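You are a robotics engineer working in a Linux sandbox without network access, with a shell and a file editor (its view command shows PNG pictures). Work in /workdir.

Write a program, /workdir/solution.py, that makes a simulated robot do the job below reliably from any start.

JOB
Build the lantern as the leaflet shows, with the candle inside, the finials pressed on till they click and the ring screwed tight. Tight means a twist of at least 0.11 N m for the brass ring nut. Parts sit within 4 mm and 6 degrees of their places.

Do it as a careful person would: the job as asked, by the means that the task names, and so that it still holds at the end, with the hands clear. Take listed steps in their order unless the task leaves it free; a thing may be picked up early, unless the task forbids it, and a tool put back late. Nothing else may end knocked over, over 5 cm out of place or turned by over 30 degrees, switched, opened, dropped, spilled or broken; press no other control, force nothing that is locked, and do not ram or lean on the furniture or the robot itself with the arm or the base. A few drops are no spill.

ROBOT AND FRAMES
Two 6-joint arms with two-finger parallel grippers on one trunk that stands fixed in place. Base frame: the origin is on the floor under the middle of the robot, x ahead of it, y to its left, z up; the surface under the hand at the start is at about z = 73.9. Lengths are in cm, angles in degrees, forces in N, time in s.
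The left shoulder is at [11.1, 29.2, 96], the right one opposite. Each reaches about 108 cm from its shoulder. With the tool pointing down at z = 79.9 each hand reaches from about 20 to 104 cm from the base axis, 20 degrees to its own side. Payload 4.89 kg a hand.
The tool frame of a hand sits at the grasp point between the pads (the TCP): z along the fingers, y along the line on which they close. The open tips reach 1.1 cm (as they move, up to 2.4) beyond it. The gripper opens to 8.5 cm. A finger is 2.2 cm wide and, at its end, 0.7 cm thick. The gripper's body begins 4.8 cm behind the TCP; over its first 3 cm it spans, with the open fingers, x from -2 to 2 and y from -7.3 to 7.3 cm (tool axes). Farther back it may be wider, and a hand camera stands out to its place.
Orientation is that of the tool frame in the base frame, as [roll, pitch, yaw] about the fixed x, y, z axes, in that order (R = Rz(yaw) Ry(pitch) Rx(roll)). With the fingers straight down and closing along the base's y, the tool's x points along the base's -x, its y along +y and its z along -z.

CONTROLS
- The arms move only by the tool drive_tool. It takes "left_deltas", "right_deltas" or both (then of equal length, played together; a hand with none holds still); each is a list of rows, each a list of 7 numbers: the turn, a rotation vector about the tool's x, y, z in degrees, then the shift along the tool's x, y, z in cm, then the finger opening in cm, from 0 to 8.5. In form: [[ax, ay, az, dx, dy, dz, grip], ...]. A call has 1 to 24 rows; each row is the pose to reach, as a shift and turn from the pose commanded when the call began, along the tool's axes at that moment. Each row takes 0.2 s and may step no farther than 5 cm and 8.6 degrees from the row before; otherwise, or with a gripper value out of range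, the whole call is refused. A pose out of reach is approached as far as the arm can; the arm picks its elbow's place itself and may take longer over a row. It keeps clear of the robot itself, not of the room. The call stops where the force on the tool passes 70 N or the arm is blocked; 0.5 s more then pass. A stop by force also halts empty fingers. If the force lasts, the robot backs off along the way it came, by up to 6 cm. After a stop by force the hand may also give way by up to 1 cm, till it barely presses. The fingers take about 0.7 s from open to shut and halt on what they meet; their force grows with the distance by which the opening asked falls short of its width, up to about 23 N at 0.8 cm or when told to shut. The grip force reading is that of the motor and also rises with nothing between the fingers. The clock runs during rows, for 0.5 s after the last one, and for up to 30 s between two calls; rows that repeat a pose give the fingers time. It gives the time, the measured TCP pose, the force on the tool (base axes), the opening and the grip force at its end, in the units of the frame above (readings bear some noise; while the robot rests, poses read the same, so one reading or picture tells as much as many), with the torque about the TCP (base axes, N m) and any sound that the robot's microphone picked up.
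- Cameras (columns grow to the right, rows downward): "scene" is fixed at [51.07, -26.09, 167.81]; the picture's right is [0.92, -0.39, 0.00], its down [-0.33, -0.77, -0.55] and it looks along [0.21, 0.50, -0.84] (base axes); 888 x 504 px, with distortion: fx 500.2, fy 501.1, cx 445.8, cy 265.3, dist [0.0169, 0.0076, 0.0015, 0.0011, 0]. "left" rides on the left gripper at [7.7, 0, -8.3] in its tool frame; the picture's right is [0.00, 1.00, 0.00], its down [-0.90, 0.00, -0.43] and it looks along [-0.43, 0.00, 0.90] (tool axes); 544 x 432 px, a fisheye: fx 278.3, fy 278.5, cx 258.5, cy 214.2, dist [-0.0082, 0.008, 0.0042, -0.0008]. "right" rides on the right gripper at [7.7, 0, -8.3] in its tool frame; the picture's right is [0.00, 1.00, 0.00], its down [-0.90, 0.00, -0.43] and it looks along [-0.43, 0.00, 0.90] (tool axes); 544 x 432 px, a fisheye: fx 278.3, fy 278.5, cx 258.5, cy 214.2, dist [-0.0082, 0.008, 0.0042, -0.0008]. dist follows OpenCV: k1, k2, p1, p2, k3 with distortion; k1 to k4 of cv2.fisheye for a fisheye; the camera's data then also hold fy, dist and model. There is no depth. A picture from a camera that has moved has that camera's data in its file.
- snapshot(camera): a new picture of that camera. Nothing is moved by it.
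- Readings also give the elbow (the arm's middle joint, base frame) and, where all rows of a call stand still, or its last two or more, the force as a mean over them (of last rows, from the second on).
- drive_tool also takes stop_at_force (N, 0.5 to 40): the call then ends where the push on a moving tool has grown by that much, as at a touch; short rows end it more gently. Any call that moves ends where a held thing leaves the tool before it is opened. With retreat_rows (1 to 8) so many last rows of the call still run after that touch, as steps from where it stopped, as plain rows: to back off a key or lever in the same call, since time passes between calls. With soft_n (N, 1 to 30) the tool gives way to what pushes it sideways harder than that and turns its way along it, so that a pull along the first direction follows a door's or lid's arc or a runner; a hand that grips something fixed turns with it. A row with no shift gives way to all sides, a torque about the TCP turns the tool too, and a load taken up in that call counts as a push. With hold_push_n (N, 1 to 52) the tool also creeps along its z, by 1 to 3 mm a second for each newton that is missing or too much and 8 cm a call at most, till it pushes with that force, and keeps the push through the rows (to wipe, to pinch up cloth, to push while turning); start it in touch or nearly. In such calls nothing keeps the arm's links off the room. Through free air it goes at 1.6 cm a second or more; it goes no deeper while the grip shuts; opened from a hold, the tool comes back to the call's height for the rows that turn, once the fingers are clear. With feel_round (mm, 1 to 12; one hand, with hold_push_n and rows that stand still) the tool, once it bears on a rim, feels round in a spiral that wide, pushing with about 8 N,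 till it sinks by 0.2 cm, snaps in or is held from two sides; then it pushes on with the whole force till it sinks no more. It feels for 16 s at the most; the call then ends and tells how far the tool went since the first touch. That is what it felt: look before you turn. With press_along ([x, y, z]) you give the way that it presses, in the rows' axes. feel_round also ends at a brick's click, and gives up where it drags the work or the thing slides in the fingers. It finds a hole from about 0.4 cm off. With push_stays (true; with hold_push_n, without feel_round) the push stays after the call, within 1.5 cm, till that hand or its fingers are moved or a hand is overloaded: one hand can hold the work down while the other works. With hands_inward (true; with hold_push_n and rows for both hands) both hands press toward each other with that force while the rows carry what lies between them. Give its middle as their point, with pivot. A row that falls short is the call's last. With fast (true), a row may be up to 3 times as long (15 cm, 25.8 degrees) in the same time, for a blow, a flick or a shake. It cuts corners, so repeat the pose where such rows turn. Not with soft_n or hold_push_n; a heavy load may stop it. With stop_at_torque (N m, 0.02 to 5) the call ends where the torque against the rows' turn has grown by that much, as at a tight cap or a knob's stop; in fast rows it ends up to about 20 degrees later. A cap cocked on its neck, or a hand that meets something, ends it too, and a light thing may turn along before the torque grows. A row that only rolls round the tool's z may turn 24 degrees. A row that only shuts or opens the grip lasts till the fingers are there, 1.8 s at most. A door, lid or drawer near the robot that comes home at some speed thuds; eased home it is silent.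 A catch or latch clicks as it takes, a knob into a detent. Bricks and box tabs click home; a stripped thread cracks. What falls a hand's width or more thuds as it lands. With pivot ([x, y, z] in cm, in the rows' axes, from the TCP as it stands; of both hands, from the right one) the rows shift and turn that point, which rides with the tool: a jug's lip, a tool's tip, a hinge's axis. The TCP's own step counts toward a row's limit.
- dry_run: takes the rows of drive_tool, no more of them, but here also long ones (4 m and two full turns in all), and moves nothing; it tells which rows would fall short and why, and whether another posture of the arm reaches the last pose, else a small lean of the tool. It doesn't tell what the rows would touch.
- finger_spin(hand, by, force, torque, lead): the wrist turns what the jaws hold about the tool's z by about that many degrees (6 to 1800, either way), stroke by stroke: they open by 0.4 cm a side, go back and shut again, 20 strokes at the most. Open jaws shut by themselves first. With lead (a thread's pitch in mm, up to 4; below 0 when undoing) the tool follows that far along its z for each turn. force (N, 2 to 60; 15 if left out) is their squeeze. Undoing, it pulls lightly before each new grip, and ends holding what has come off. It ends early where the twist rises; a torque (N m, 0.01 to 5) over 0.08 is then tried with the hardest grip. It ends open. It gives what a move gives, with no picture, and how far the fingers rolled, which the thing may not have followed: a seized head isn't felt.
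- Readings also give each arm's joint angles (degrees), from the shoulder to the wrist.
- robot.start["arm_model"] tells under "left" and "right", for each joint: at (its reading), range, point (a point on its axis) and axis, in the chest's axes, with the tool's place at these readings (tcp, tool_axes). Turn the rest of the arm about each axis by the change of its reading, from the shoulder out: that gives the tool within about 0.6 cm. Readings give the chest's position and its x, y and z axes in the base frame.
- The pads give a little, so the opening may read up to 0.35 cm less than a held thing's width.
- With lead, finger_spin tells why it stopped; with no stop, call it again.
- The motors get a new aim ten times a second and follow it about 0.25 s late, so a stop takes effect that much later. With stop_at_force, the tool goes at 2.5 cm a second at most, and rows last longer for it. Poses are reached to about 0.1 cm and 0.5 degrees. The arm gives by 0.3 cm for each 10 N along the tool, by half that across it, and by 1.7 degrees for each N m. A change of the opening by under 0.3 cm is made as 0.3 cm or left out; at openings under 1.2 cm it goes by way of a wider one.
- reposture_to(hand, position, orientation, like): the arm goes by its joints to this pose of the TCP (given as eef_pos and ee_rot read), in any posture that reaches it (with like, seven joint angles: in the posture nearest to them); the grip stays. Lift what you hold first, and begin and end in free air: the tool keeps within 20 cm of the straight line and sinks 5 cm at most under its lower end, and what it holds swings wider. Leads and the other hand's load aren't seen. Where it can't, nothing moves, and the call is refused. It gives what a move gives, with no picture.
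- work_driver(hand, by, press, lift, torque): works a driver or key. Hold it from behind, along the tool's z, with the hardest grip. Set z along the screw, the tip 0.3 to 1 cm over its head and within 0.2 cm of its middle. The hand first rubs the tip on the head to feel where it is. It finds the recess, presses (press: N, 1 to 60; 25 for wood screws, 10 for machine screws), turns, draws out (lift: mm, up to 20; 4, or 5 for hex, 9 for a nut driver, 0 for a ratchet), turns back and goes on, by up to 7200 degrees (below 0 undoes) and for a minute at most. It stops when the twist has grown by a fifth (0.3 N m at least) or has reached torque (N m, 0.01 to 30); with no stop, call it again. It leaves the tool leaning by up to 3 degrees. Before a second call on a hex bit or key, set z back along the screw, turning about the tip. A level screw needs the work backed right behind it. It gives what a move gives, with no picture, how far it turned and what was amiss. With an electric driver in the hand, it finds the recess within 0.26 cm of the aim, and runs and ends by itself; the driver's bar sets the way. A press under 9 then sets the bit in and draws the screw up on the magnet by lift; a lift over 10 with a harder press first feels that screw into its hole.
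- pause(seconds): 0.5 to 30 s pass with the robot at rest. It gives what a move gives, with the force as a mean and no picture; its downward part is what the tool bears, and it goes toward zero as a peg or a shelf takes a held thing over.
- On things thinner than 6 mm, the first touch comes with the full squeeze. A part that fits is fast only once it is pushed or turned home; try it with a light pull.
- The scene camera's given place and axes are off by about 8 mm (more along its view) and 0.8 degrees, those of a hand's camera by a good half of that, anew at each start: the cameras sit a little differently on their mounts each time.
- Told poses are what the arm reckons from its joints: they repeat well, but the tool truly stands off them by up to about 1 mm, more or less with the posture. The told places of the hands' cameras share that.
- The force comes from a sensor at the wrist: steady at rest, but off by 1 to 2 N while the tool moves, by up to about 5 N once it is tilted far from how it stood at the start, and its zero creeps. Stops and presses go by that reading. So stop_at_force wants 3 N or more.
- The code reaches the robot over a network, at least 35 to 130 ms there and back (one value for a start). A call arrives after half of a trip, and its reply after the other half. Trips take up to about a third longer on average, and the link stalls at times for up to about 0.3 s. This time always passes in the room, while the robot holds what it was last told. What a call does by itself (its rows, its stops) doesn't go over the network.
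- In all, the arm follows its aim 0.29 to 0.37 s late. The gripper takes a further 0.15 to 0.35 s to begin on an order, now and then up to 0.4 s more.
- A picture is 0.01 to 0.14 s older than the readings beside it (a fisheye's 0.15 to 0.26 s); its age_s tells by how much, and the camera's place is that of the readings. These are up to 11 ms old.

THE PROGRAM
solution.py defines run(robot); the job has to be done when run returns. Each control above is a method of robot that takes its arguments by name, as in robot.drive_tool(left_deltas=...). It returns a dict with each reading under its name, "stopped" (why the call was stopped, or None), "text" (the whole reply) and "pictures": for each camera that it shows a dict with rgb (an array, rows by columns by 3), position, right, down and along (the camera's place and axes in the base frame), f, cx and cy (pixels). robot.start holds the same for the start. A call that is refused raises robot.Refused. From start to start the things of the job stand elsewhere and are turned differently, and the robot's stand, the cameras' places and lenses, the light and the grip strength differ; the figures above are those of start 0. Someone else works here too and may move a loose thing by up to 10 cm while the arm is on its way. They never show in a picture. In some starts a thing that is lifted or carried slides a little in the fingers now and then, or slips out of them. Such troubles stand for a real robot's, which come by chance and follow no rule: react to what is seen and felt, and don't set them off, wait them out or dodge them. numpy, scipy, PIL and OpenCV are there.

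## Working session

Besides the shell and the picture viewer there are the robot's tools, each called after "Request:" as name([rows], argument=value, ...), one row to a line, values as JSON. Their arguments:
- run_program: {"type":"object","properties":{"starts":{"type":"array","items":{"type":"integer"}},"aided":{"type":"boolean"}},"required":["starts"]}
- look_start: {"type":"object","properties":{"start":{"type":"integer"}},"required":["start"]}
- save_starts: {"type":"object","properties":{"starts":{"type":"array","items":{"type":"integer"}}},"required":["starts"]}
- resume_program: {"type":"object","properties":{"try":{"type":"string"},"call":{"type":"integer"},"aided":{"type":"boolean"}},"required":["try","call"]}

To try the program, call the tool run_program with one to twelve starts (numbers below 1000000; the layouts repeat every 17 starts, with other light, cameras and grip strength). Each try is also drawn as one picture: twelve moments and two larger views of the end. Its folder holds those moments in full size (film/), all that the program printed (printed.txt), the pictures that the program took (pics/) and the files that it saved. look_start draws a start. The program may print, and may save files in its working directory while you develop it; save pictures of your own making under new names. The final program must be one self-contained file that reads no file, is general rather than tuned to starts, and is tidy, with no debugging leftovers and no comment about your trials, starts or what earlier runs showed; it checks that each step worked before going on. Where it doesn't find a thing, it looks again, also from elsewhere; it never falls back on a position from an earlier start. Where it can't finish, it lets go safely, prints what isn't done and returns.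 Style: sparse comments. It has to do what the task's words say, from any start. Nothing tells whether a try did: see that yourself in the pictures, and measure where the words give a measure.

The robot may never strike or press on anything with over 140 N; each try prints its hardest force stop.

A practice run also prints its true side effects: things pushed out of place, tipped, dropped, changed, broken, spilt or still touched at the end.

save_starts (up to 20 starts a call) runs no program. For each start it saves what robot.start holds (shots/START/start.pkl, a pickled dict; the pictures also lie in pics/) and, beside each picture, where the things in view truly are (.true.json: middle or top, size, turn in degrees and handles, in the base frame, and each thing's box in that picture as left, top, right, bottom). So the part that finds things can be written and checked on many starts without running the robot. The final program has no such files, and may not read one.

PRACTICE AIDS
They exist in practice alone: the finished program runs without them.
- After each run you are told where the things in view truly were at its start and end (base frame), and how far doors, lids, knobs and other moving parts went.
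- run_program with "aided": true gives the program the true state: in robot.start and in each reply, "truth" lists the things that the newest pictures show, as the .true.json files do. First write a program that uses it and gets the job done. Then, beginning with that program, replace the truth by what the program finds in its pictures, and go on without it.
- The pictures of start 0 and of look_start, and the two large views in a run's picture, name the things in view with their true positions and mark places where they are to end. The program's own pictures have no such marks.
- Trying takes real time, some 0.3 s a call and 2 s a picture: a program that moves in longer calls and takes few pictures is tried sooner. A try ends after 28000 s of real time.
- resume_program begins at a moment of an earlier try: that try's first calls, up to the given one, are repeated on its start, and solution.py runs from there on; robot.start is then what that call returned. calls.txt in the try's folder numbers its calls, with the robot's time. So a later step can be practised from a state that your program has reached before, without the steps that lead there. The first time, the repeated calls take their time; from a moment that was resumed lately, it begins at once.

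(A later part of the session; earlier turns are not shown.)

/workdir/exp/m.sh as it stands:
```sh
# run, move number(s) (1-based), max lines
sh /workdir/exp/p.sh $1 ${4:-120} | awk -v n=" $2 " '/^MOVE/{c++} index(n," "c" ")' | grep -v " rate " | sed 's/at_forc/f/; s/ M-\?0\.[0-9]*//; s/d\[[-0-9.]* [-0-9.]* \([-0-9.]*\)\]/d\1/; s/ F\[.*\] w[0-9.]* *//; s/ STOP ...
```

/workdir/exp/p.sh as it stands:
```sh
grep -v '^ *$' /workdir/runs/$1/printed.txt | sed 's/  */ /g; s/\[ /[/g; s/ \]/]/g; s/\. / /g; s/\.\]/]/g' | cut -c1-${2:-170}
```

```bash
cd /workdir && sh exp/m.sh 052_start222 "7 8 9 10 11 12 13 14" 70 | cut -c1-170
```

```text
MOVE t322.7 c139 panel right cost 3.8 lean 0/0 [69 -54 81]->[69 -87 77] 
 #31 place [0.01 -0.04 -0.03] 0.4 [0.95]
 SLID 0.82 x0.15 w1.3
 #32 grip [-0 -0.03 1][0 -0.2 0.4] [0.87]  L [-0.04 -0.07 -0.05] 0.0 0.93 0.58 felt [0 0 0] f4! d0.75 z99.07
 #33 grip [-0.01 0.02 -0.9][0.5 0.3 0.2] [0.52]  L [-0.01 0.02 -0.03] 0.1 0.91 0.28 f4! d1.07 z98.67
 grip [-0.39 0 -0.22][-0 -0 -0] [0.56] 10.38 felt [-0.1 -0.38 0.22] f4! d1.34 z98.51
 #34 grip [0.01 -0.02 0][-0.1 0 0.3] [0.61] 10.38 L [0.01 0.02 -0.02] 0.1 0.93 0.37 f4! d1.6 z98.75
 #35 grip [0.79 -0.05 0.1][0.1 0 -0.1] [0.53] 10.38 L [-0.03 0.02 -0.01] 0.1 0.92 0.36 f4! d1.02 z98.27
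 #36 grip [-0.41 0.03 -0.1][-0 0.1 -0] [0.57] 10.38 L [0.03 -0.04 -0.03] 0.0 0.94 0.38 f4! d1.3 z98.42
 #37 grip [0.53 -0.01 0.06][-0.1 -0.3 0.1] [0.54] 10.38 L [0 0.07 0.02] 0.1 0.95 0.34 f4! d1.31 z98.51
 #38 grip [-0.63 0 -0.06][0 0.2 -0.1] [0.55] 10.38 L [-0.02 -0.05 0.01] 0.2 0.93 0.23 f4! d1.21 z98.37
 #39 grip [0.3 0.01 0.02][-0 -0 -0] [0.52] 10.38 L [0.04 0.01 -0.02] 0.1 0.93 0.38 f4! d0.94 z98.09
 #40 grip [0.1 -0.04 -0.01][0 -0 -0] [0.51] 10.38 L [-0.03 0.01 0.02] 0.1 0.93 0.28 f4! d1.04 z98.20
 #41 grip [-0.2 0.01 -0][0.1 0 -0.2] [0.77] 10.38 L [0.04 -0 0] 0.0 0.93 0.3 f4! d0.87 z98.02
 #42 grip [-0.52 0.08 -0.02][-0.3 -0 -0.7] [0.56] 10.38 L [-0.01 0.03 -0.01] 0.0 0.95 0.43 f4! d1.09 z98.22
 #43 grip [1.22 -0.03 0.06][0.2 0 0.9] [0.54] 10.38 L [0.01 0.03 0] 0.2 0.94 0.47 f4! d0.57 z97.76
 #44 grip [-1.27 -0.04 -0.01][-0.1 0 -0] [0.82] 10.38 L [-0 -0 0] 0.0 0.91 0.35 f4! d1.01 z98.20
 #45 grip [0.16 0.04 -0.04][-0.1 -0 0] [0.56] 10.38 L [0.06 0 0] 0.1 0.94 0.44 f4! d1.21 z98.35
 #46 grip [-0.18 -0 0.01][0 -0 -0] [0.58] 10.38 L [-0.02 0.03 -0.01] 0.0 0.93 0.33 f4! d1.11 z98.25
 #47 grip [1.08 0.05 0.02][0.1 0 -1.3] [0.49] 10.38 L [0.03 0.07 -0.03] 0.4 0.94 0.17 f4! d8.95 z96.07 f7! d0.28 z87.40
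 #48 seated True [0.75] [0.26 -0.08 0] 0.6
MOVE t460.8 c220 panel right cost 3.8 lean 0/0 [66 -57 81]->[66 -81 77] 
 #49 place [0.01 -0 -0.01] 0.1 [0.93]
 #50 grip [-0 -0.04 0.01][-0 -0.1 0.9] [0.96]  L [0.26 -0 0.02] 1.2 0.9 0.31 f4! d0.37 z87.63
 #51 seated True [0.97] [-0.03 0.08 0.04] 1.0
MOVE t494.6 c235 panel right cost 3.8 lean 0/0 [61 -65 81]->[64 -90 77] 
 #52 place [-0.02 -0.01 0.03] 0.2 [0.97]
 SLID 1.53 x-0.17 w2.8
Setback: a part slipped out of the fingers.
 ident post [70.5 -74.6 75.8] -0.0 0.8
 ident post [69.9 -74 75.8] -0.0 0.82
 fallen post [70 -73.8 76.7] [-0.02 0.99 -0.16] 0.7 62
 fallen post [70.4 -73.9 79.3] [-0.1 -0.36 -0.93] -0.53 62
SEARCHED 585.0 68 missing []
MOVE t585.0 c276 post right cost 6.5 lean 9/9 [70 -74 77]->[70 -23 78] relay
 #68 place [0.06 -0.05 -0] 0.3 [0.81]
Setback: a part slipped out of the fingers.
 ident post [69.7 -67.8 75.8] -0.0 0.8
 ident post [69.6 -68.5 75.8] 0.0 0.7
 fallen post [69.5 -68 76.7] [-0.46 0.88 0.15] 0.85 78
SEARCHED 661.7 81 missing []
MOVE t661.7 c312 post right cost 5.7 lean 9/9 [69 -68 77]->[73 -24 76] relay
 #81 place [0.03 0.05 0] 0.2 [0.78] f4! d0.25 z78.38
 ident post [74.3 -17 75.8] -0.0 0.84
 ident post [74.3 -17 75.8] 0.0 0.83
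 fallen post [74.3 -17.1 75.8] [0.17 0.98 0] 0.83 91
SEARCHED 743.3 95 missing []
MOVE t743.3 c350 post right cost 3.7 lean 0/0 [74 -17 76]->[69 -22 76] relay
 #95 place [-0.01 0.09 -0] 0.3 [0.87] f4! d0.31 z77.34
MOVE t766.0 c360 post right cost 3.7 lean 0/0 [74 -17 76]->[67 -18 76] relay
 #96 place [-0.03 -0.08 -0] 0.2 [0.85] f4! d0.38 z77.41
MOVE t787.0 c370 post right cost 3.7 lean 0/0 [74 -17 76]->[68 -13 76] relay
 #97 place [0.03 0.05 -0] 0.0 [0.83] f4! d0.26 z77.29
```

```bash
cd /workdir && sh exp/m.sh 052_start230 "4" 70 | cut -c1-170 | awk 'NR<7 || NR>24'; awk '/^MOVE/{c++} c>=20 && c<=21' runs/052_start230/printed.txt | cut -c1-120 | grep -v "  rate"| head -30
```

```text
MOVE t197.5 c77 post left cost 4.5 lean 0/0 [92 16 81]->[81 -5 74] 
 #22 place [0.02 -0.05 0.04] 0.3 [0.76]
 SLID 2.56 x0.31 w0.0
 #23 grip [0.03 0.01 -0.49][-0.2 0.1 0] [0.22]  L [-0.06 -0.01 -0] 0.1 0.96 0.83 f6! d2.22 z90.06 f4! d4.72 z90.06
 #24 grip [0.03 -0 3.19][-0.1 0.2 0] [0.55]  L [-0.03 0.03 -0] 0.1 0.97 0.87 f4! d1.03 z90.05
 grip [0.1 -0.01 -0.09][0 0 -0] [0.57] 14.42 felt [0.07 0.07 0.09] f4! d1.62 z90.06
 #43 grip [0.02 0.02 0][-0 0 0] [0.46] 14.42 L [0.02 -0.03 0] 0.1 0.97 0.86 f4! d1.6 z90.02
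 #44 grip [0.04 -0.03 -0.03][0.1 0 -0] [0.48] 14.42 L [-0.01 0.05 0.01] 0.0 0.97 0.81 f4! d1.6 z90.00
Setback: the post does not go in.
Setback: the left arm does not reach. f4! d16.76 z89.99
 ident top frame [72 20.8 73.7] 1.0 0.8
 ident roof [68.2 -25.6 76.3] 1.0 0.93
 ident ring nut [82.8 20.5 74] -0.2 0.8
SEARCHED 376.1 53 missing []
MOVE t946.3 c460 ring nut left cost 3.5 lean 0/0 [70. 17. 76.]->[75. -4. 93.] 
  #102  place [-0.07  0.08 -0.  ] 1.0 [0.7]
  SLID 1.87 x-0.07 w0.3
  #103  grip [0.1  0.   1.44][-0.   0.5 -0. ] [0.67] 
  lantern [-0.08 -0.06 -0.01] 0.2 0.96 0.85
   c472 at_forc4 STOP d[0.01 0.03 1.02] z99.37 F[-0.  1.  1.] M0.0 w0.56 
  grip [-0.14  0.02  0.35][-0.1 -0.3  0. ] [0.73] 6.18
  felt [-0.01  0.14 -0.35]
Setback: the ring has slid too far in the fingers to be turned.
   c476 at_forc4 STOP d[0.04 0.08 2.14] z79.47 F[-0.  0.  1.] M0.01 w0.56 
  ident ring nut [69.6 17.2 75.5] 1.0 0.7
  ident ring nut [69.4 17.1 75.5] 1.0 0.63
SEARCHED 1019.2 113 missing []

MOVE t1019.2 c497 ring nut right cost 3.5 lean 0/0 [69. 17. 76.]->[75. -4. 93.] 
  #113  place [ 0.07  0.19 -0.  ] 7.3 [0.53]
  #114  place [-0.05  0.   -0.  ] 0.3 [0.67]
  SLID 1.79 x-0.27 w2.8
  #115  grip [-0.01 -0.   -0.2 ][ 0. -0. -0.] [0.32] 
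  lantern [-0.   -0.06 -0.01] 0.4 0.8 0.62
   c511 at_forc6 STOP d[0.28 0.17 0.83] z99.21 F[-0. -0. -0.] M0.0 w0.56 
   c512 at_forc4 STOP d[0.21 0.17 2.2 ] z98.90 F[1. 0. 2.] M0.01 w0.56 
  grip [0.14 0.05 1.54][-0.1  0.2  0.1] [0.64] 5.72
  felt [ 0.05 -0.13 -1.54]
Setback: the ring has slid too far in the fingers to be turned.
   c515 at_forc4 STOP d[ 0.11 -0.02  5.55] z82.88 F[ 1. -0.  2.] M0.02 w0.56 
  fallen ring nut [69.2 17.5 75.9] [-0.39 -0.41  0.83] 0.55 125
  fallen ring nut [69.3 17.3 75.7] [-0.54 -0.15  0.83] 0.53 125
SEARCHED 1097.5 125 missing []
Setback: no ring nut is found that can be brought to its place.
```

```bash
cd /workdir && sed -n 111,330p src/g_moves.py
```

```text
    def all(self, *kinds):
        return [thing for thing in self.things if thing.kind in kinds]

    def loose(self, *kinds):
        return [thing for thing in self.all(*kinds) if thing not in self.built]

    @property
    def base(self):
        return self.all(BASE)[0]

    def missing(self):
        return [kind for kind in (BASE, *STEPS) if len(self.all(kind)) < max(len(kind.seats), 1)]

    def near(self, place, reach, but=None):
        return [thing for thing in self.things if thing is not but and thing.distance(place) < reach]

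    def groups(self):
        """The base and the racks, each with what it holds."""
        def holds(rack, part):
            return part.kind is RACKS[rack.kind] and gap(rack.pose @ rack.kind.seats, part.pose)[0].min() < 1

        racks = [[rack] + [part for part in self.loose(*STEPS) if holds(rack, part)] for rack in self.all(*RACKS)]
        return [[self.base, *self.built], *racks]

    def free_slots(self, kind, but=None):
        slots = [rack.pose @ slot for rack in self.all(*RACKS) if RACKS[rack.kind] is kind for slot in rack.kind.seats]
        parts = [part for part in self.all(kind) if part is not but]
        return [slot for slot in slots if all(gap(slot, part.pose)[0] > 2 for part in parts)]

    def clutter(self, *but):
        """The room that things take; before they are found, all the room that they might."""
        x, y = self.table.half
        if len(self.things) <= len(but):
            return Boxes.around([block(x, y, (0, 17)), block((35 - x, x), y, (0, 27))]).at(self.table.pose)
        return functools.reduce(Boxes.__add__, [thing.boxes for thing in self.things if thing not in but])

    def seats(self, kind):
        """The empty seats for a kind, the farthest first."""
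        empty = [seat for seat in kind.seats
                 if all(gap(self.base.pose @ seat, part.pose)[0] > 2 for part in self.built if part.kind is kind)]
        return sorted(empty, key=lambda seat: -(self.base.pose @ seat)[0, 3])

    def step(self):
        """The kind of part that is due."""
        return next((kind for kind in STEPS if self.seats(kind)), None)

    def strike(self, thing):
        self.things = [other for other in self.things if other is not thing]
        self.built = [other for other in self.built if other is not thing]

    def free_places(self, part, poses_at, avoid=None):
        """Batches of poses about roomy places on the table within easy reach, the best first."""
        places, shape = self.table.grid(2.0), part.kind.shape
        fixed = self.clutter(part) + LANTERN.at(self.base.pose if avoid is None else avoid, 4)
        size = np.ptp(shape.corners, axis=0).max() * 0.6
        room = Boxes.around([block(0, 0, (0, 20))], size).at(places).clearance(fixed, 12.0)
        inset, reach = self.table.inset(places[:, :3, 3]) - size, np.array([span(hand, places) for hand in HANDS])
        cost = sum(12 / np.clip(spare, 2, 12) + 2 * np.maximum(2 - spare, 0) for spare in (room, inset))
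        cost += np.maximum(reach.min(0) - 78, 0) / 3 + np.maximum(reach.min(0) - 84, 0)
        cost += Boxes.around([block(0, 0, 0)]).at(places).clearance(self.table.walls(), 35.0) / -6
        for stretch in (np.maximum(reach.max(0) - 84, 0) / 3, gap(places, part.pose)[0] / 15) * 2:
            best = np.argmin(cost + stretch)
            cost[gap(places, places[best])[0] < 7] = np.inf
            yield [pose for pose in poses_at(part, places[best]) if shape.boxes.at(pose[None]).clearance(fixed) > 0
                   and self.table.inset(apply(pose, shape.corners)).min() > 2]

    def layovers(self, part):
        """Batches of poses in which a part can be put down to take it anew."""
        ways = QUARTERS if part.kind is POST else AS_IS
        yield [slot @ way for slot in self.free_slots(part.kind, part) for way in ways]
        yield from self.free_places(part, set_down)

    def dislike(self, hand, hold, grip):
        """A cost for a grip that is like those that have gone wrong."""
        return sum(3.0 for move in self.shunned if move.hand == hand and move.hold is hold
                   and gap(move.part.kind.twins @ grip, move.grip)[1].min() < 16)

    def plan(self, part, goals, seat=False, direct=False):
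        """The first move on the cheapest way of a part to one of the goals."""
        if not goals:
            return Move(np.inf, part)
        spaces = [self.space(hand, part) for hand in HANDS]
        stops = [Stop(spaces, part.kind, part.pose)] + [Stop(spaces, part.kind, goal, seat) for goal in goals]
        extra = [self.dislike(*grip) for grip in stops[0].grips]
        for tried, batch in enumerate(itertools.chain([[]], [] if direct else self.layovers(part))):
            stops += [Stop(spaces, part.kind, pose) for pose in batch]
            costs = np.array([stop.costs for stop in stops])
            legs = costs[:, None] + costs + extra + 3
            total, before = dijkstra(legs.min(-1), indices=0, return_predecessors=True)
            end = 1 + total[1:len(goals) + 1].argmin()
            if total[end] < 11 + 4 * tried or np.isinf(costs[0].min() + costs[1:len(goals) + 1].min()):
                break
        cost = total[end]
        while before[end] > 0:
            end = before[end]
        way = legs[0, end].argmin()
        (hand, hold, grip), twin = stops[0].grips[way], stops[0].twins[way]
        goal = stops[end].pose @ stops[end].twins[way] @ inv(twin)
        return Move(cost, part, hand, hold, twin @ grip, goal, seat and end <= len(goals))

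    def next_move(self, kind):
        """The next move toward filling a seat of this kind; parts that have strayed from their rack go first."""
        racked = sum(self.groups(), [])
        for stray in (True, False):
            parts = [part for part in self.loose(kind) if stray != (part in racked)]
            for seat in self.seats(kind):
                goals = [shift(z=kind.proud) @ self.base.pose @ seat]
                for part in sorted(parts, key=lambda part: self.plan(part, goals, True, direct=True).cost):
                    if np.isfinite((move := self.plan(part, goals, True)).cost):
                        return move
            for part in [part for part in parts if part.tilted]:
                if np.isfinite((move := self.plan(part, sum(self.free_places(part, as_it_is), []))).cost):
                    return move
        raise Failed(f"no {kind.name} is found that can be brought to its place")

    def in_the_way(self, site):
        """Parts that could not be taken with the lantern at the site."""
        def shut_in(part):
            spaces = [Space(hand, self.table, LANTERN.at(site, 0.7)) for hand in HANDS]
            return (part.boxes.at(AS_IS).clearance(LANTERN.at(site)) < min(gap(site, self.base.pose)[0], 1.5)
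                    or Stop(spaces, part.kind, part.pose).costs.min() > 3)

        return [part for part in self.loose(CANDLE, FRAME, FINIAL, ROOF, RING)
                if gap(site, part.pose)[0] < 24 and shut_in(part)]

    def next_clearing(self, site):
        """The next move toward having the base at the site with room around it, if any is left."""
        for part in self.in_the_way(site):
            return self.plan(part, sum(self.free_places(part, set_down, site), []))
        if gap(site, self.base.pose)[0] > 1:
            return self.plan(self.base, [site])

    def rehearse(self, site):
        """The cost of the whole job with the base at the site."""
        model, cost = Bench(self.table, [Thing(thing.kind, thing.pose) for thing in self.things], self.home), 0
        while cost < 60 and (move := model.next_clearing(site)):
            cost, move.part.pose = cost + move.cost + 4, move.goal
        for kind in STEPS:
            for seat in model.seats(kind)[:len(model.loose(kind))]:
                goal, part = model.base.pose @ seat, max(model.loose(kind), key=lambda part: part.pose[0, 3])
                cost, part.pose = cost + min(model.plan(part, [shift(z=kind.proud) @ goal], True).cost, 60), goal
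                model.built.append(part)
        return cost

    def best_site(self):
        sites = (self.table.grid(2.0)[:, None] @ turns(2, np.arange(0, 90, 22.5))).reshape(-1, 4, 4)
        corners = sites[:, None, :3, :3] @ block(7.2, 7.2, 0)[..., None] + sites[:, None, :3, 3:]
        sites = sites[self.table.inset(corners[..., 0]).min(1) > 3]
        cost = 30 / self.table.inset(sites[:, :3, 3])
        for kind, easy in ((PANEL, 80), (POST, 84)):
            for part in self.loose(kind):
                cost += (np.maximum(span(min(HANDS, key=lambda hand: span(hand, part.pose)), sites) - easy, 0) / 5) ** 2
        for thing in self.things:
            room = LANTERN.at(sites).clearance(thing.boxes, 8.0)
            if thing.kind in (LEAFLET, *RACKS):
                cost += np.where(room > 2, 12 / np.maximum(room, 2), np.inf)
            elif thing.kind is not BASE:
                cost += 5 * (room < 1.5) + (8 - np.maximum(room, 0)) / 4
        trials = [self.base.pose]
        for _ in range(4):
            trials.append(sites[cost.argmin()])
            distance, swing = gap(sites, trials[-1])
            cost += 20 * np.exp(-(distance / 7) ** 2) * (abs(wrap(swing, 90)) < 30)
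        return min(trials, key=self.rehearse)


def span(hand, poses):
    return norm((poses[..., :3, 3] - MIRROR[hand][:3, :3] @ SHOULDER)[..., :2])


def resting(kind, rest, place):
    """Poses in which a thing rests about a place on the table."""
    yaws = np.arange(0, 360 if rest else 360 / len(kind.twins), 45.0 if rest or kind is RING else 30.0)
    return list(place @ turns(2, yaws) @ shift(*-apply(kind.rests[rest], kind.shape.centre)[:2]) @ kind.rests[rest])


def set_down(part, place):
    """Poses in which a part may be put down: standing, or lying if it does now."""
    kind = part.kind
    poses = [] if kind in RACKS.values() else resting(kind, 0, place @ shift(z=STANDING_DROP * (kind is RING)))
    for rest in range(1, len(kind.rests) if part.pose[2, 2] < 0.8 else 0):
        if rest == 1 or kind is POST:
            poses += resting(kind, rest, place)
    return poses


def as_it_is(part, place):
    """Poses in which a part touches the table at a place, tilted as it is now."""
    pose = shift(*-part.centre[:2], -part.ridges[:, 2].min()) @ part.pose
    return list(place @ turns(2, np.arange(0.0, 360, 45)) @ pose)
```

```bash
cd /workdir && cat src/i_build.py
```

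```text
# ---------------------------------------------------------------- building

BEARERS = {FRAME: POST, FINIAL: FRAME, ROOF: FRAME, RING: ROOF}
# Offsets along and across the line on which the fingers close; across it a part can slide and swing.
PECKS = [(side * along, side * across, 0) for along, across in (
    (0, 0), (0, 0.15), (0.15, 0), (0, 0.3), (0, 0.45), (0.2, 0.2), (0.2, -0.2), (0, 0.6), (0, 0.75), (0.3, 0), (0, 0.9))
    for side in (1, -1)]
# A panel finds its grooves one corner after the other, then sways to shake itself in.
THREADING = [shift(x, y, z) @ turn(y=tilt) for x, y, z, tilt in (
    (0, 0, 1, 6), (-0.45, 0, 0.8, 6), (-0.45, 0, 0.4, 6), (-0.45, 0, 0, 6), (-0.45, 0, 0, 6), (0, 0, 0, 6),
    (0.45, 0, 0, 6), (0.45, 0, 0, 6), (0.45, 0, -0.4, 3), (0.45, 0, -0.8, 0), (0, 0, -1, 0), (0, 0.2, -1, 0),
    (0, 0.45, -1, 0), (0, 0.45, -1, 0), (0, 0.15, -1, 0), (0, -0.15, -1, 0), (0, -0.45, -1, 0), (0, -0.45, -1, 0),
    (0, 0, -1, 0), (0, 0, -1.5, 0))]
TIGHT = 0.21  # N m
PITCH = 1.2  # mm


class Builder(Scout):
    def __init__(self, robot):
        super().__init__(robot)
        self.origin = self.grasp = None
        self.hang = None  # how far under the tool the held part was felt to end
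        self.fastened, self.pressed = [], []

    def check_group(self, view, group):
        """Measures the lantern or a rack with all that it holds."""
        play, others = Play(group, [0.5, 0.5, 0.05, 0, 0, 3]), self.bench.near(group[0].centre, 20)
        if max(fit([view], [thing for thing in group if thing in others], [play], others, (8, 5, 3, 2))) < 0.5:
            raise Lost(f"the {group[0].kind.name} is not where it was")

    def check_place(self, view, part):
        """Measures a loose part from close by."""
        spot = Spot([view], part.centre, self.bench.near(part.centre, 15, part))
        racks = [group for group in self.bench.groups() if part in group[1:]]
        if racks:
            self.check_group(view, racks[0])
            fit([view], [part], [Play([part], [0.15, 0.15, 0, 0.5, 0.5, 4], part.pose)], spot.others)
            merit = 1
        else:
            place = shift(*part.centre[:2], self.bench.table.height)
            rivals = [pose for rest in range(3) for pose in resting(FINIAL, rest, place)] if part.kind is FINIAL else []
            guesses = [Thing(part.kind, pose) for pose in [part.pose] + rivals]
            merits = [spot.settle(guess) - 0.06 * (guess is not guesses[0]) - 0.08 * guess.upset for guess in guesses]
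            merit, part.pose = max(merits), guesses[np.argmax(merits)].pose
        if merit < 0.3 or spot.shows_gone(part):
            raise Lost(f"the {part.kind.name} is not where it was")

    def check_grip(self, view, hand):
        """Measures how the part sits in the fingers, where it may have slid."""
        move, tool = self.load[hand], view.tool
        part, long = move.part, move.part.kind in RACKS.values()
        part.pose = tool @ inv(self.grasp) @ self.origin
        ways, steps = -np.array([self.grasp[2, :3], tool[2, :3]]), np.arange(-0.5, 2.8 if long else 1.5, 0.1)
        slides = itertools.product(steps, steps if angle(*ways) > 20 else [0])
        if self.hang is not None:
            part.pose = shift(z=tool[2, 3] - self.hang - part.pose[2, 3]) @ part.pose
            ways[0], slides = np.cross(ways[1], [0, 1, 0]), itertools.product(np.arange(-1.5, 1.5, 0.1), [0])
        elif part.kind is POST and self.width(hand) < move.hold.width - 1.2:  # caught by its pin
            part.pose = part.pose @ shift(z=apply(inv(part.pose) @ tool, 1.8 * UP)[2] - 13.4)
        others = self.bench.near(part.centre, 10, part)
        if part.kind is PANEL and len(ahead := part.ridges[apply(inv(tool), part.ridges)[:, 0] > 1.8]):
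            view.mark(view.open_area, ahead[::3], 1)
            fit([view], [part], [Play([part], [0, 0.06, 0, 0.5, 0, 0.5], tool)], others, (4, 3))
        edges, centred = Edges(view, part, others), inv(tool) @ part.pose
        if long:
            edges.keep_moving(ways @ tool[:3, :3].T)

        def merit(slide):
            part.pose = tool @ shift(*slide @ ways) @ centred
            return support([edges]) - 0.1 * min(abs(slide).sum(), 1)

        merit(max(np.array(list(slides)), key=merit))
        swivel = [5, 5, 5] if part.kind is FINIAL else [0.5, 1.0, 0.5]
        play = Play([part], [0.1, 0.06, 0.1] + swivel, tool @ shift(z=1.8))
        if fit([view], [part], [play], others, (3, 2, 2) if part.kind is POST else (6, 4, 3, 2))[0] < 0.1:
            raise Failed(f"the {part.kind.name} sits askew in the fingers")
        self.load[hand] = move._replace(grip=inv(part.pose) @ tool)

    def check_seat(self, view, seat):
        """Measures the lantern or rack and, by the parts that bear it, a seat in it."""
        x, y, _ = seat.pose[:3, 3]
        group = min(self.bench.groups(), key=lambda group: group[0].distance([x, y, group[0].centre[2]]))
        self.check_group(view, group + [seat])
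        under = [part for part in group if norm((part.centre - seat.centre)[:2]) < 7]
        if bearers := [part for part in under if part.kind is BEARERS.get(seat.kind)]:
            play = Play(bearers + [seat], [0.07, 0.07, 0, 0, 0, 0.7])
            fit([view], bearers, [play], self.bench.near(seat.centre, 20), (3, 2))

    def feel_grip(self, view, hand, mouth):
        """A picture leaves open how far off a held part is; setting it on the rim of its seat tells."""
        move = self.load[hand]
        target, depth = mouth @ move.grip @ shift(y=0.65), min(move.part.kind.fit - 0.2, 1.3)
        self.line(hand, shift(z=1.0) @ target, 1.0, rest=1, stop_at_force=6)
        if self.lower(hand, target, depth, 0.22, 4) > 0.1 - depth:
            self.hang = self.tool(hand)[2, 3] - mouth[2, 3]
            self.check_grip(view, hand)
        else:
            self.rise(hand, depth + 1)

    def holds(self, hand):
        return hand in self.load and self.width(hand) > 0.3

    def rise(self, hand, height):
        """Goes straight up, gently at first, as far as the arm reaches."""
        poses = np.array([shift(z=z) @ self.tool(hand) for z in height * np.linspace(0, 1, 3 + int(height))[1:] ** 1.5])
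        if len(poses := poses[np.isfinite(joints_for(hand, poses)[:, 0])]):
            self.drive(hand, poses)

    def lower(self, hand, target, depth, step, force):
        """Goes down toward a depth under the target till something bears; tells how far above the target that is."""
        self.line(hand, shift(z=-depth) @ target, step, stop_at_force=force)
        return self.tool(hand)[2, 3] - target[2, 3]

    def let_go(self, hand, opening, height=HOVER):
        self.jaws(hand, opening)
        self.load.pop(hand, None)
        self.rise(hand, height)

    def pick(self, move):
        """Takes the part, unless it lies so differently that the move has to be planned anew."""
        hand, part, hold = move.hand, move.part, move.hold
        self.grip[hand] = hold.opening
        for _ in range(4):
            planned = part.pose @ move.grip
            self.go(hand, part.backed(planned, HOVER))
            self.check_place(self.snap(hand), part)
            grasp = part.pose @ move.grip
            distance, swing = gap(planned, grasp)
            if distance < 0.5 and swing < 5:
                break
            q = joints_for(hand, np.array([grasp, shift(z=HOVER) @ grasp]))
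            if swing > 40 or self.bench.space(hand, part).room(q, hold.boxes).min() < 0:
                return False
        self.line(hand, part.backed(grasp, HOVER - 1))
        self.line(hand, grasp, 0.5, rest=1, stop_at_force=6)
        leeway = 0.2 + min(hold.width / 6, 0.35)
        if gap(self.tool(hand), grasp)[0] > 0.3 or abs(self.jaws(hand, 0) - hold.width) > leeway:
            self.let_go(hand, hold.opening)
            raise Failed(f"the fingers missed the {part.kind.name}")
        self.load[hand], self.origin, self.grasp, self.hang = move, part.pose, grasp, None
        self.rise(hand, HOVER)
        return True

    def put(self, move):
        hand, part, kind = move.hand, move.part, move.part.kind
        if move.seats and kind is RING:
            move = move._replace(goal=wound_back(hand, move.goal @ move.grip) @ inv(move.grip))
        self.go(hand, shift(z=kind.fit + 2.5 if move.seats else HOVER) @ move.goal @ move.grip)
        if not self.holds(hand):
            raise Dropped(f"the {kind.name} slipped out of the fingers")
        if move.seats:
            self.insert(move, kind.fit - kind.proud)
            part.pose = shift(z=-kind.proud) @ part.pose
            if kind is RING:
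                self.screw(hand, part)
        elif any(gap(slot, move.goal)[0] < 1 for slot in self.bench.free_slots(kind, part)):
            self.insert(move, 2.0 if kind is PANEL else kind.fit)
        else:
            aloft = move.goal[2, 3] > self.bench.table.height + 1 and move.goal[2, 2] > 0.9
            drop = STANDING_DROP * (kind is RING and aloft)
            self.lower(hand, move.goal @ move.grip, drop + 0.3, 0.3, 4)
            part.pose = shift(z=-drop) @ move.goal
        self.let_go(hand, move.hold.opening, max(7, part.ridges[:, 2].max() + 3.5 - self.tool(hand)[2, 3]))
        if part.tilted and not part.level(self.bench.table):
            self.recover(move)
        if move.seats:
            if part not in self.fastened:
                self.confirm(hand, part)
            self.bench.built.append(part)
        if not part.tilted:
            self.find_grooves([])

    def insert(self, move, entry):
        """Lowers the held part into a seat, trying around it where the part catches."""
        hand, kind = move.hand, move.part.kind
        seat, (overshoot, lead_in) = Thing(kind, move.goal), (0.1, 0.12) if kind is FINIAL else (0.3, 0.45)
        for count, offset in enumerate(apply(turn(z=bearing(move.grip[:3, 1])), PECKS)):
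            view = self.snap(hand)
            self.check_grip(view, hand)
            self.check_seat(view, seat)
            if self.hang is None and (count or kind.proud or gap(self.load[hand].grip, move.grip)[0] > 0.6):
                self.feel_grip(view, hand, shift(z=entry) @ seat.pose)
            aim, grip = seat.pose @ shift(*offset), self.load[hand].grip
            if kind is RING and gap(grip, move.grip)[0] > 0.9:
                raise Failed("the ring has slid too far in the fingers to be turned")
            threading = kind is PANEL and move.seats
            self.line(hand, aim @ shift(z=entry + 0.9 + threading) @ grip, 1.0, rest=1, stop_at_force=6)
            if threading and not self.thread(hand, aim @ shift(z=entry)):
                self.rise(hand, 2.5)
                continue
            short = self.lower(hand, aim @ grip, overshoot, 0.5 if threading else 0.22, 4)
            for force in (7, 10):
                if 0.2 < short < entry - lead_in:
                    short = self.lower(hand, aim @ grip, overshoot, 0.5, force)
            if short < min(max(entry - 0.45, 0.25), entry - 0.25, 0.9):
                move.part.pose = aim
                return
            if short > entry + 0.3:
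                self.hang = None
            self.rise(hand, max(entry + 1.5 - short, 1.5))
        raise Failed(f"the {kind.name} does not go in")

    def thread(self, hand, mouth):
        """Starts the held panel in its grooves, leaning it the way that suits the arm; tells whether it went freely."""
        ways = [mouth @ T @ THREADING @ T @ self.load[hand].grip for T in HALVES]
        way = min(ways, key=lambda poses: np.minimum(strain(joints_for(hand, poses)), 20).sum())
        return not self.drive(hand, way, stop_at_force=4)

    def confirm(self, hand, part):
        """Sees that the part has stayed in its seat."""
        views, others = [self.snap(hand)], self.bench.near(part.centre, 10, part)
        if not seated(views, part, others):
            views = self.circle(part.centre, 26, 3, upright=35)
            if not seated(views, part, others):
                raise Lost(f"the {part.kind.name} has not stayed in its seat")

    def roll(self, hand, degrees, step, **options):
        steps = np.linspace(0, degrees, 2 + int(abs(degrees) / step))
        return self.drive(hand, self.tool(hand) @ turns(2, np.r_[steps[1] / 3, steps[1:]]), **options)

    def screw(self, hand, ring):
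        """Runs the held ring down its stud in half turns, pressing so that the lantern stays put."""
        start, slack = self.tool(hand), self.read(hand, "torque")[2]

        def rolled():
            return (turn_of(inv(start) @ self.tool(hand))[2] + 20) % 360 - 20

        def gets_tight():
            self.roll(hand, 2, 1, rest=2, hold_push_n=14)
            return self.read(hand, "torque")[2] - slack > TIGHT

        for strokes in range(50):
            if rolled() > 175:
                regrip = placed(start @ turn(z=rolled() - 180), np.r_[start[:2, 3], self.tool(hand)[2, 3]])
                self.jaws(hand, 5.0)
                self.roll(hand, -180, 22)
                self.line(hand, regrip)
                slack = self.read(hand, "torque")[2]
                if abs(self.jaws(hand, 0) - self.load[hand].hold.width) > 0.3:
                    raise Lost("the ring has come off its stud")
            elif self.roll(hand, 180 - rolled(), 9, hold_push_n=10, stop_at_torque=0.07):
                if any(gets_tight() for _ in range(25)):
                    break
        else:
            raise Failed("the ring does not get tight")
        if strokes < 8:
            self.call("finger_spin", hand=hand, by=-1080, lead=-PITCH)
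            raise Failed("the ring went on askew")
        self.roll(hand, -4, 1, hold_push_n=3)  # back to the middle of the roof's play
        ring.pose = ring.pose @ turn(z=-rolled())
        self.fastened.append(ring)

    def touch(self, part, points, depth):
        """Sets a finger's end on one of these points of a part; gives the hand and how far above the point it stops."""
        ways, end = leanings((0, 8, 16), 30, 15), [0, 0.35, fingertip(0)]
        poses = np.vstack([aimed(ways, end, point) for point in apply(part.pose, points)])
        options, lean = [], angle(poses[:, :3, 2], -UP)
        for hand in HANDS:
            q, above = joints_for(hand, poses), joints_for(hand, shift(z=3) @ poses)
            cost = effort(above, self.joints(hand)) + strain(above) + lean + 3 * (hand in self.parked)
            best = self.bench.space(hand, part).best(q, cost, fingers(0, 0).boxes)
            options += [(cost[k], hand, k) for k in itertools.islice(best, 1)]
        if not options:
            raise Failed(f"the {part.kind.name} can't be reached from above")
        _, hand, best = min(options)
        self.grip[hand], self.heard, aim = 0, "", Thing(part.kind, poses[best])
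        self.go(hand, shift(z=3) @ aim.pose)
        self.check_seat(self.snap(hand), aim)
        self.line(hand, shift(z=1.5) @ aim.pose)
        return hand, self.lower(hand, aim.pose, depth, 0.2, 5)

    def feel_height(self):
        """Touches the base, since the pictures can't quite tell a higher table from cameras that sit lower."""
        bench = self.bench
        hand, level = self.touch(bench.base, four([0, 4.1, 2.4]), 0.9)
        error = apply(self.tool(hand), fingers(0, 0).corners)[:, 2].min() - bench.table.height - 2.4
        self.rise(hand, 3)
        if abs(level) < 0.7:
            for thing in (bench.table, *bench.things):
                thing.pose = shift(z=error) @ thing.pose
            for mount in self.mounts.values():
                mount.pose = shift(*error * LENS_BACK) @ mount.pose

    def press(self, finial):
        """Pushes a finial home with the end of a finger."""
        hand, level = self.touch(finial, [[0, 0, 2.7]], 0.4)
        home = self.tool(hand)[2, 3] - level - 0.15
        for force in (15, 26, 38, 50) if level < 0.75 else ():
            if "snap" not in self.heard:
                self.drive(hand, [self.tool(hand)], rest=5, hold_push_n=force)
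        borne = abs(self.tool(hand)[2, 3] - home) < 0.25
        self.rise(hand, 3)
        if "snap" not in self.heard and not (borne and finial in self.pressed):
            self.pressed.append(finial)
            raise Failed("a finial did not click")
        self.fastened.append(finial)

    def transfer(self, move):
        if np.isinf(move.cost):
            raise Failed(f"no grip reaches the {move.part.kind.name}")
        place = move.part.centre
        try:
            if self.pick(move):
                self.put(move)
        except Failed as trouble:
            print(f"Setback: {trouble}.")
            self.bench.shunned.append(move)
            if self.load or not isinstance(trouble, Blocked):
                self.recover(move)
            gone = all(norm(part.centre - place) > 1 for part in self.bench.all(move.part.kind))
            if gone and isinstance(trouble, (Lost, Dropped)):
                self.bench.shunned.pop()  # the grip was not to blame

    def recover(self, move):
        """Frees the hand and looks at what has changed."""
        hand, bench = move.hand, self.bench
        if self.holds(hand):
            with contextlib.suppress(Dropped):
                self.put_back(hand)
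        place = move.part.centre
        if hand in self.load:
            place = self.tool(hand)[:3, 3]
            self.let_go(hand, move.hold.opening, 8)
        views = self.circle(np.r_[place[:2], bench.table.height + 2], 36, 4, upright=24)
        if move.part is not bench.base:
            bench.strike(move.part)
        track(bench, views)
        self.search(views, [move.part.kind, bench.step()])

    def put_back(self, hand):
        move = self.load[hand]
        self.rise(hand, 3)
        grip = move.grip if self.bench.free_slots(move.part.kind) else inv(self.origin) @ self.grasp
        self.put(move._replace(goal=self.origin, grip=grip, seats=False))

    def free_hands(self):
        for hand in HANDS:
            if self.holds(hand):
                with contextlib.suppress(Failed):
                    self.put_back(hand)
            if self.holds(hand):
                with contextlib.suppress(Failed):
                    self.lower(hand, self.tool(hand), self.tool(hand)[2, 3] - self.bench.table.height, 0.4, 4)
            if hand in self.load:
                self.let_go(hand, self.load[hand].hold.opening, 8)

    def undone(self):
        tasks = [f"{len(self.bench.seats(kind))} x {kind.name} to place" for kind in STEPS if self.bench.seats(kind)]
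        return tasks + [f"a {part.kind.name} to fasten" for part in self.unfastened()]

    def unfastened(self):
        return [part for part in self.bench.built if part.kind.proud and part not in self.fastened]

    def advance(self, site):
        """Does the next thing that is left to do."""
        bench = self.bench
        if self.unfastened():
            self.press(self.unfastened()[0])
        elif not bench.built and (move := bench.next_clearing(site)):
            self.transfer(move)
        else:
            self.transfer(bench.next_move(bench.step()))

    def inspect(self):
        """The parts of the finished lantern that don't look right."""
        top = [part for part in self.bench.built if part.kind in BEARERS]
        views = self.circle(top[0].centre, 28, 3, upright=35)
        return [f"the {part.kind.name} to set right" for part in top if not seated(views, part, self.bench.built)]

    def build(self):
        self.survey()
        site, patience, take_stock = self.bench.base.pose, 130, self.feel_height
        while self.undone() and patience > 0:
            patience -= 1
            try:
                if take_stock:
                    take_stock()
                    site, take_stock = site if self.bench.built else self.bench.best_site(), None
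                else:
                    self.advance(site)
            except (Failed, ValueError) as trouble:
                print(f"Setback: {trouble}.")
                patience, take_stock = patience - 15, self.review
                self.free_hands()
        return self.undone() or self.inspect()

    def withdraw(self):
        with contextlib.suppress(Failed):
            self.free_hands()
        for hand in HANDS:
            with contextlib.suppress(Failed):
                self.park(hand)


def seated(views, part, others):
    probe = Thing(part.kind, part.pose)
    merit, = fit(views, [probe], [Play([probe], [0.15, 0.15, 0.15, 1, 1, 3])], others, (5, 3, 2))
    distance, swing = gap(probe.pose, part.pose)
    return merit > 0.4 and distance < 0.45 and swing < 8


def wound_back(hand, tool):
    """The tool rolled back so far that the wrist has more than a half turn ahead."""
    rolls = tool @ turns(2, np.arange(0.0, 360, 5))
    q = joints_for(hand, rolls)[:, 5]
    return rolls[np.nanargmin(abs(q * np.sign(np.nanmedian(np.diff(q))) + 110))]


def run(robot):
    with contextlib.ExitStack() as at_end:
        try:
            builder = Builder(robot)
            at_end.callback(builder.withdraw)
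            left = builder.build()
        except (Failed, ValueError) as trouble:
            left = [f"the lantern to build and check ({trouble})"]
    print(f"Not done: {', '.join(left)}." if left else "The lantern is built.")
```

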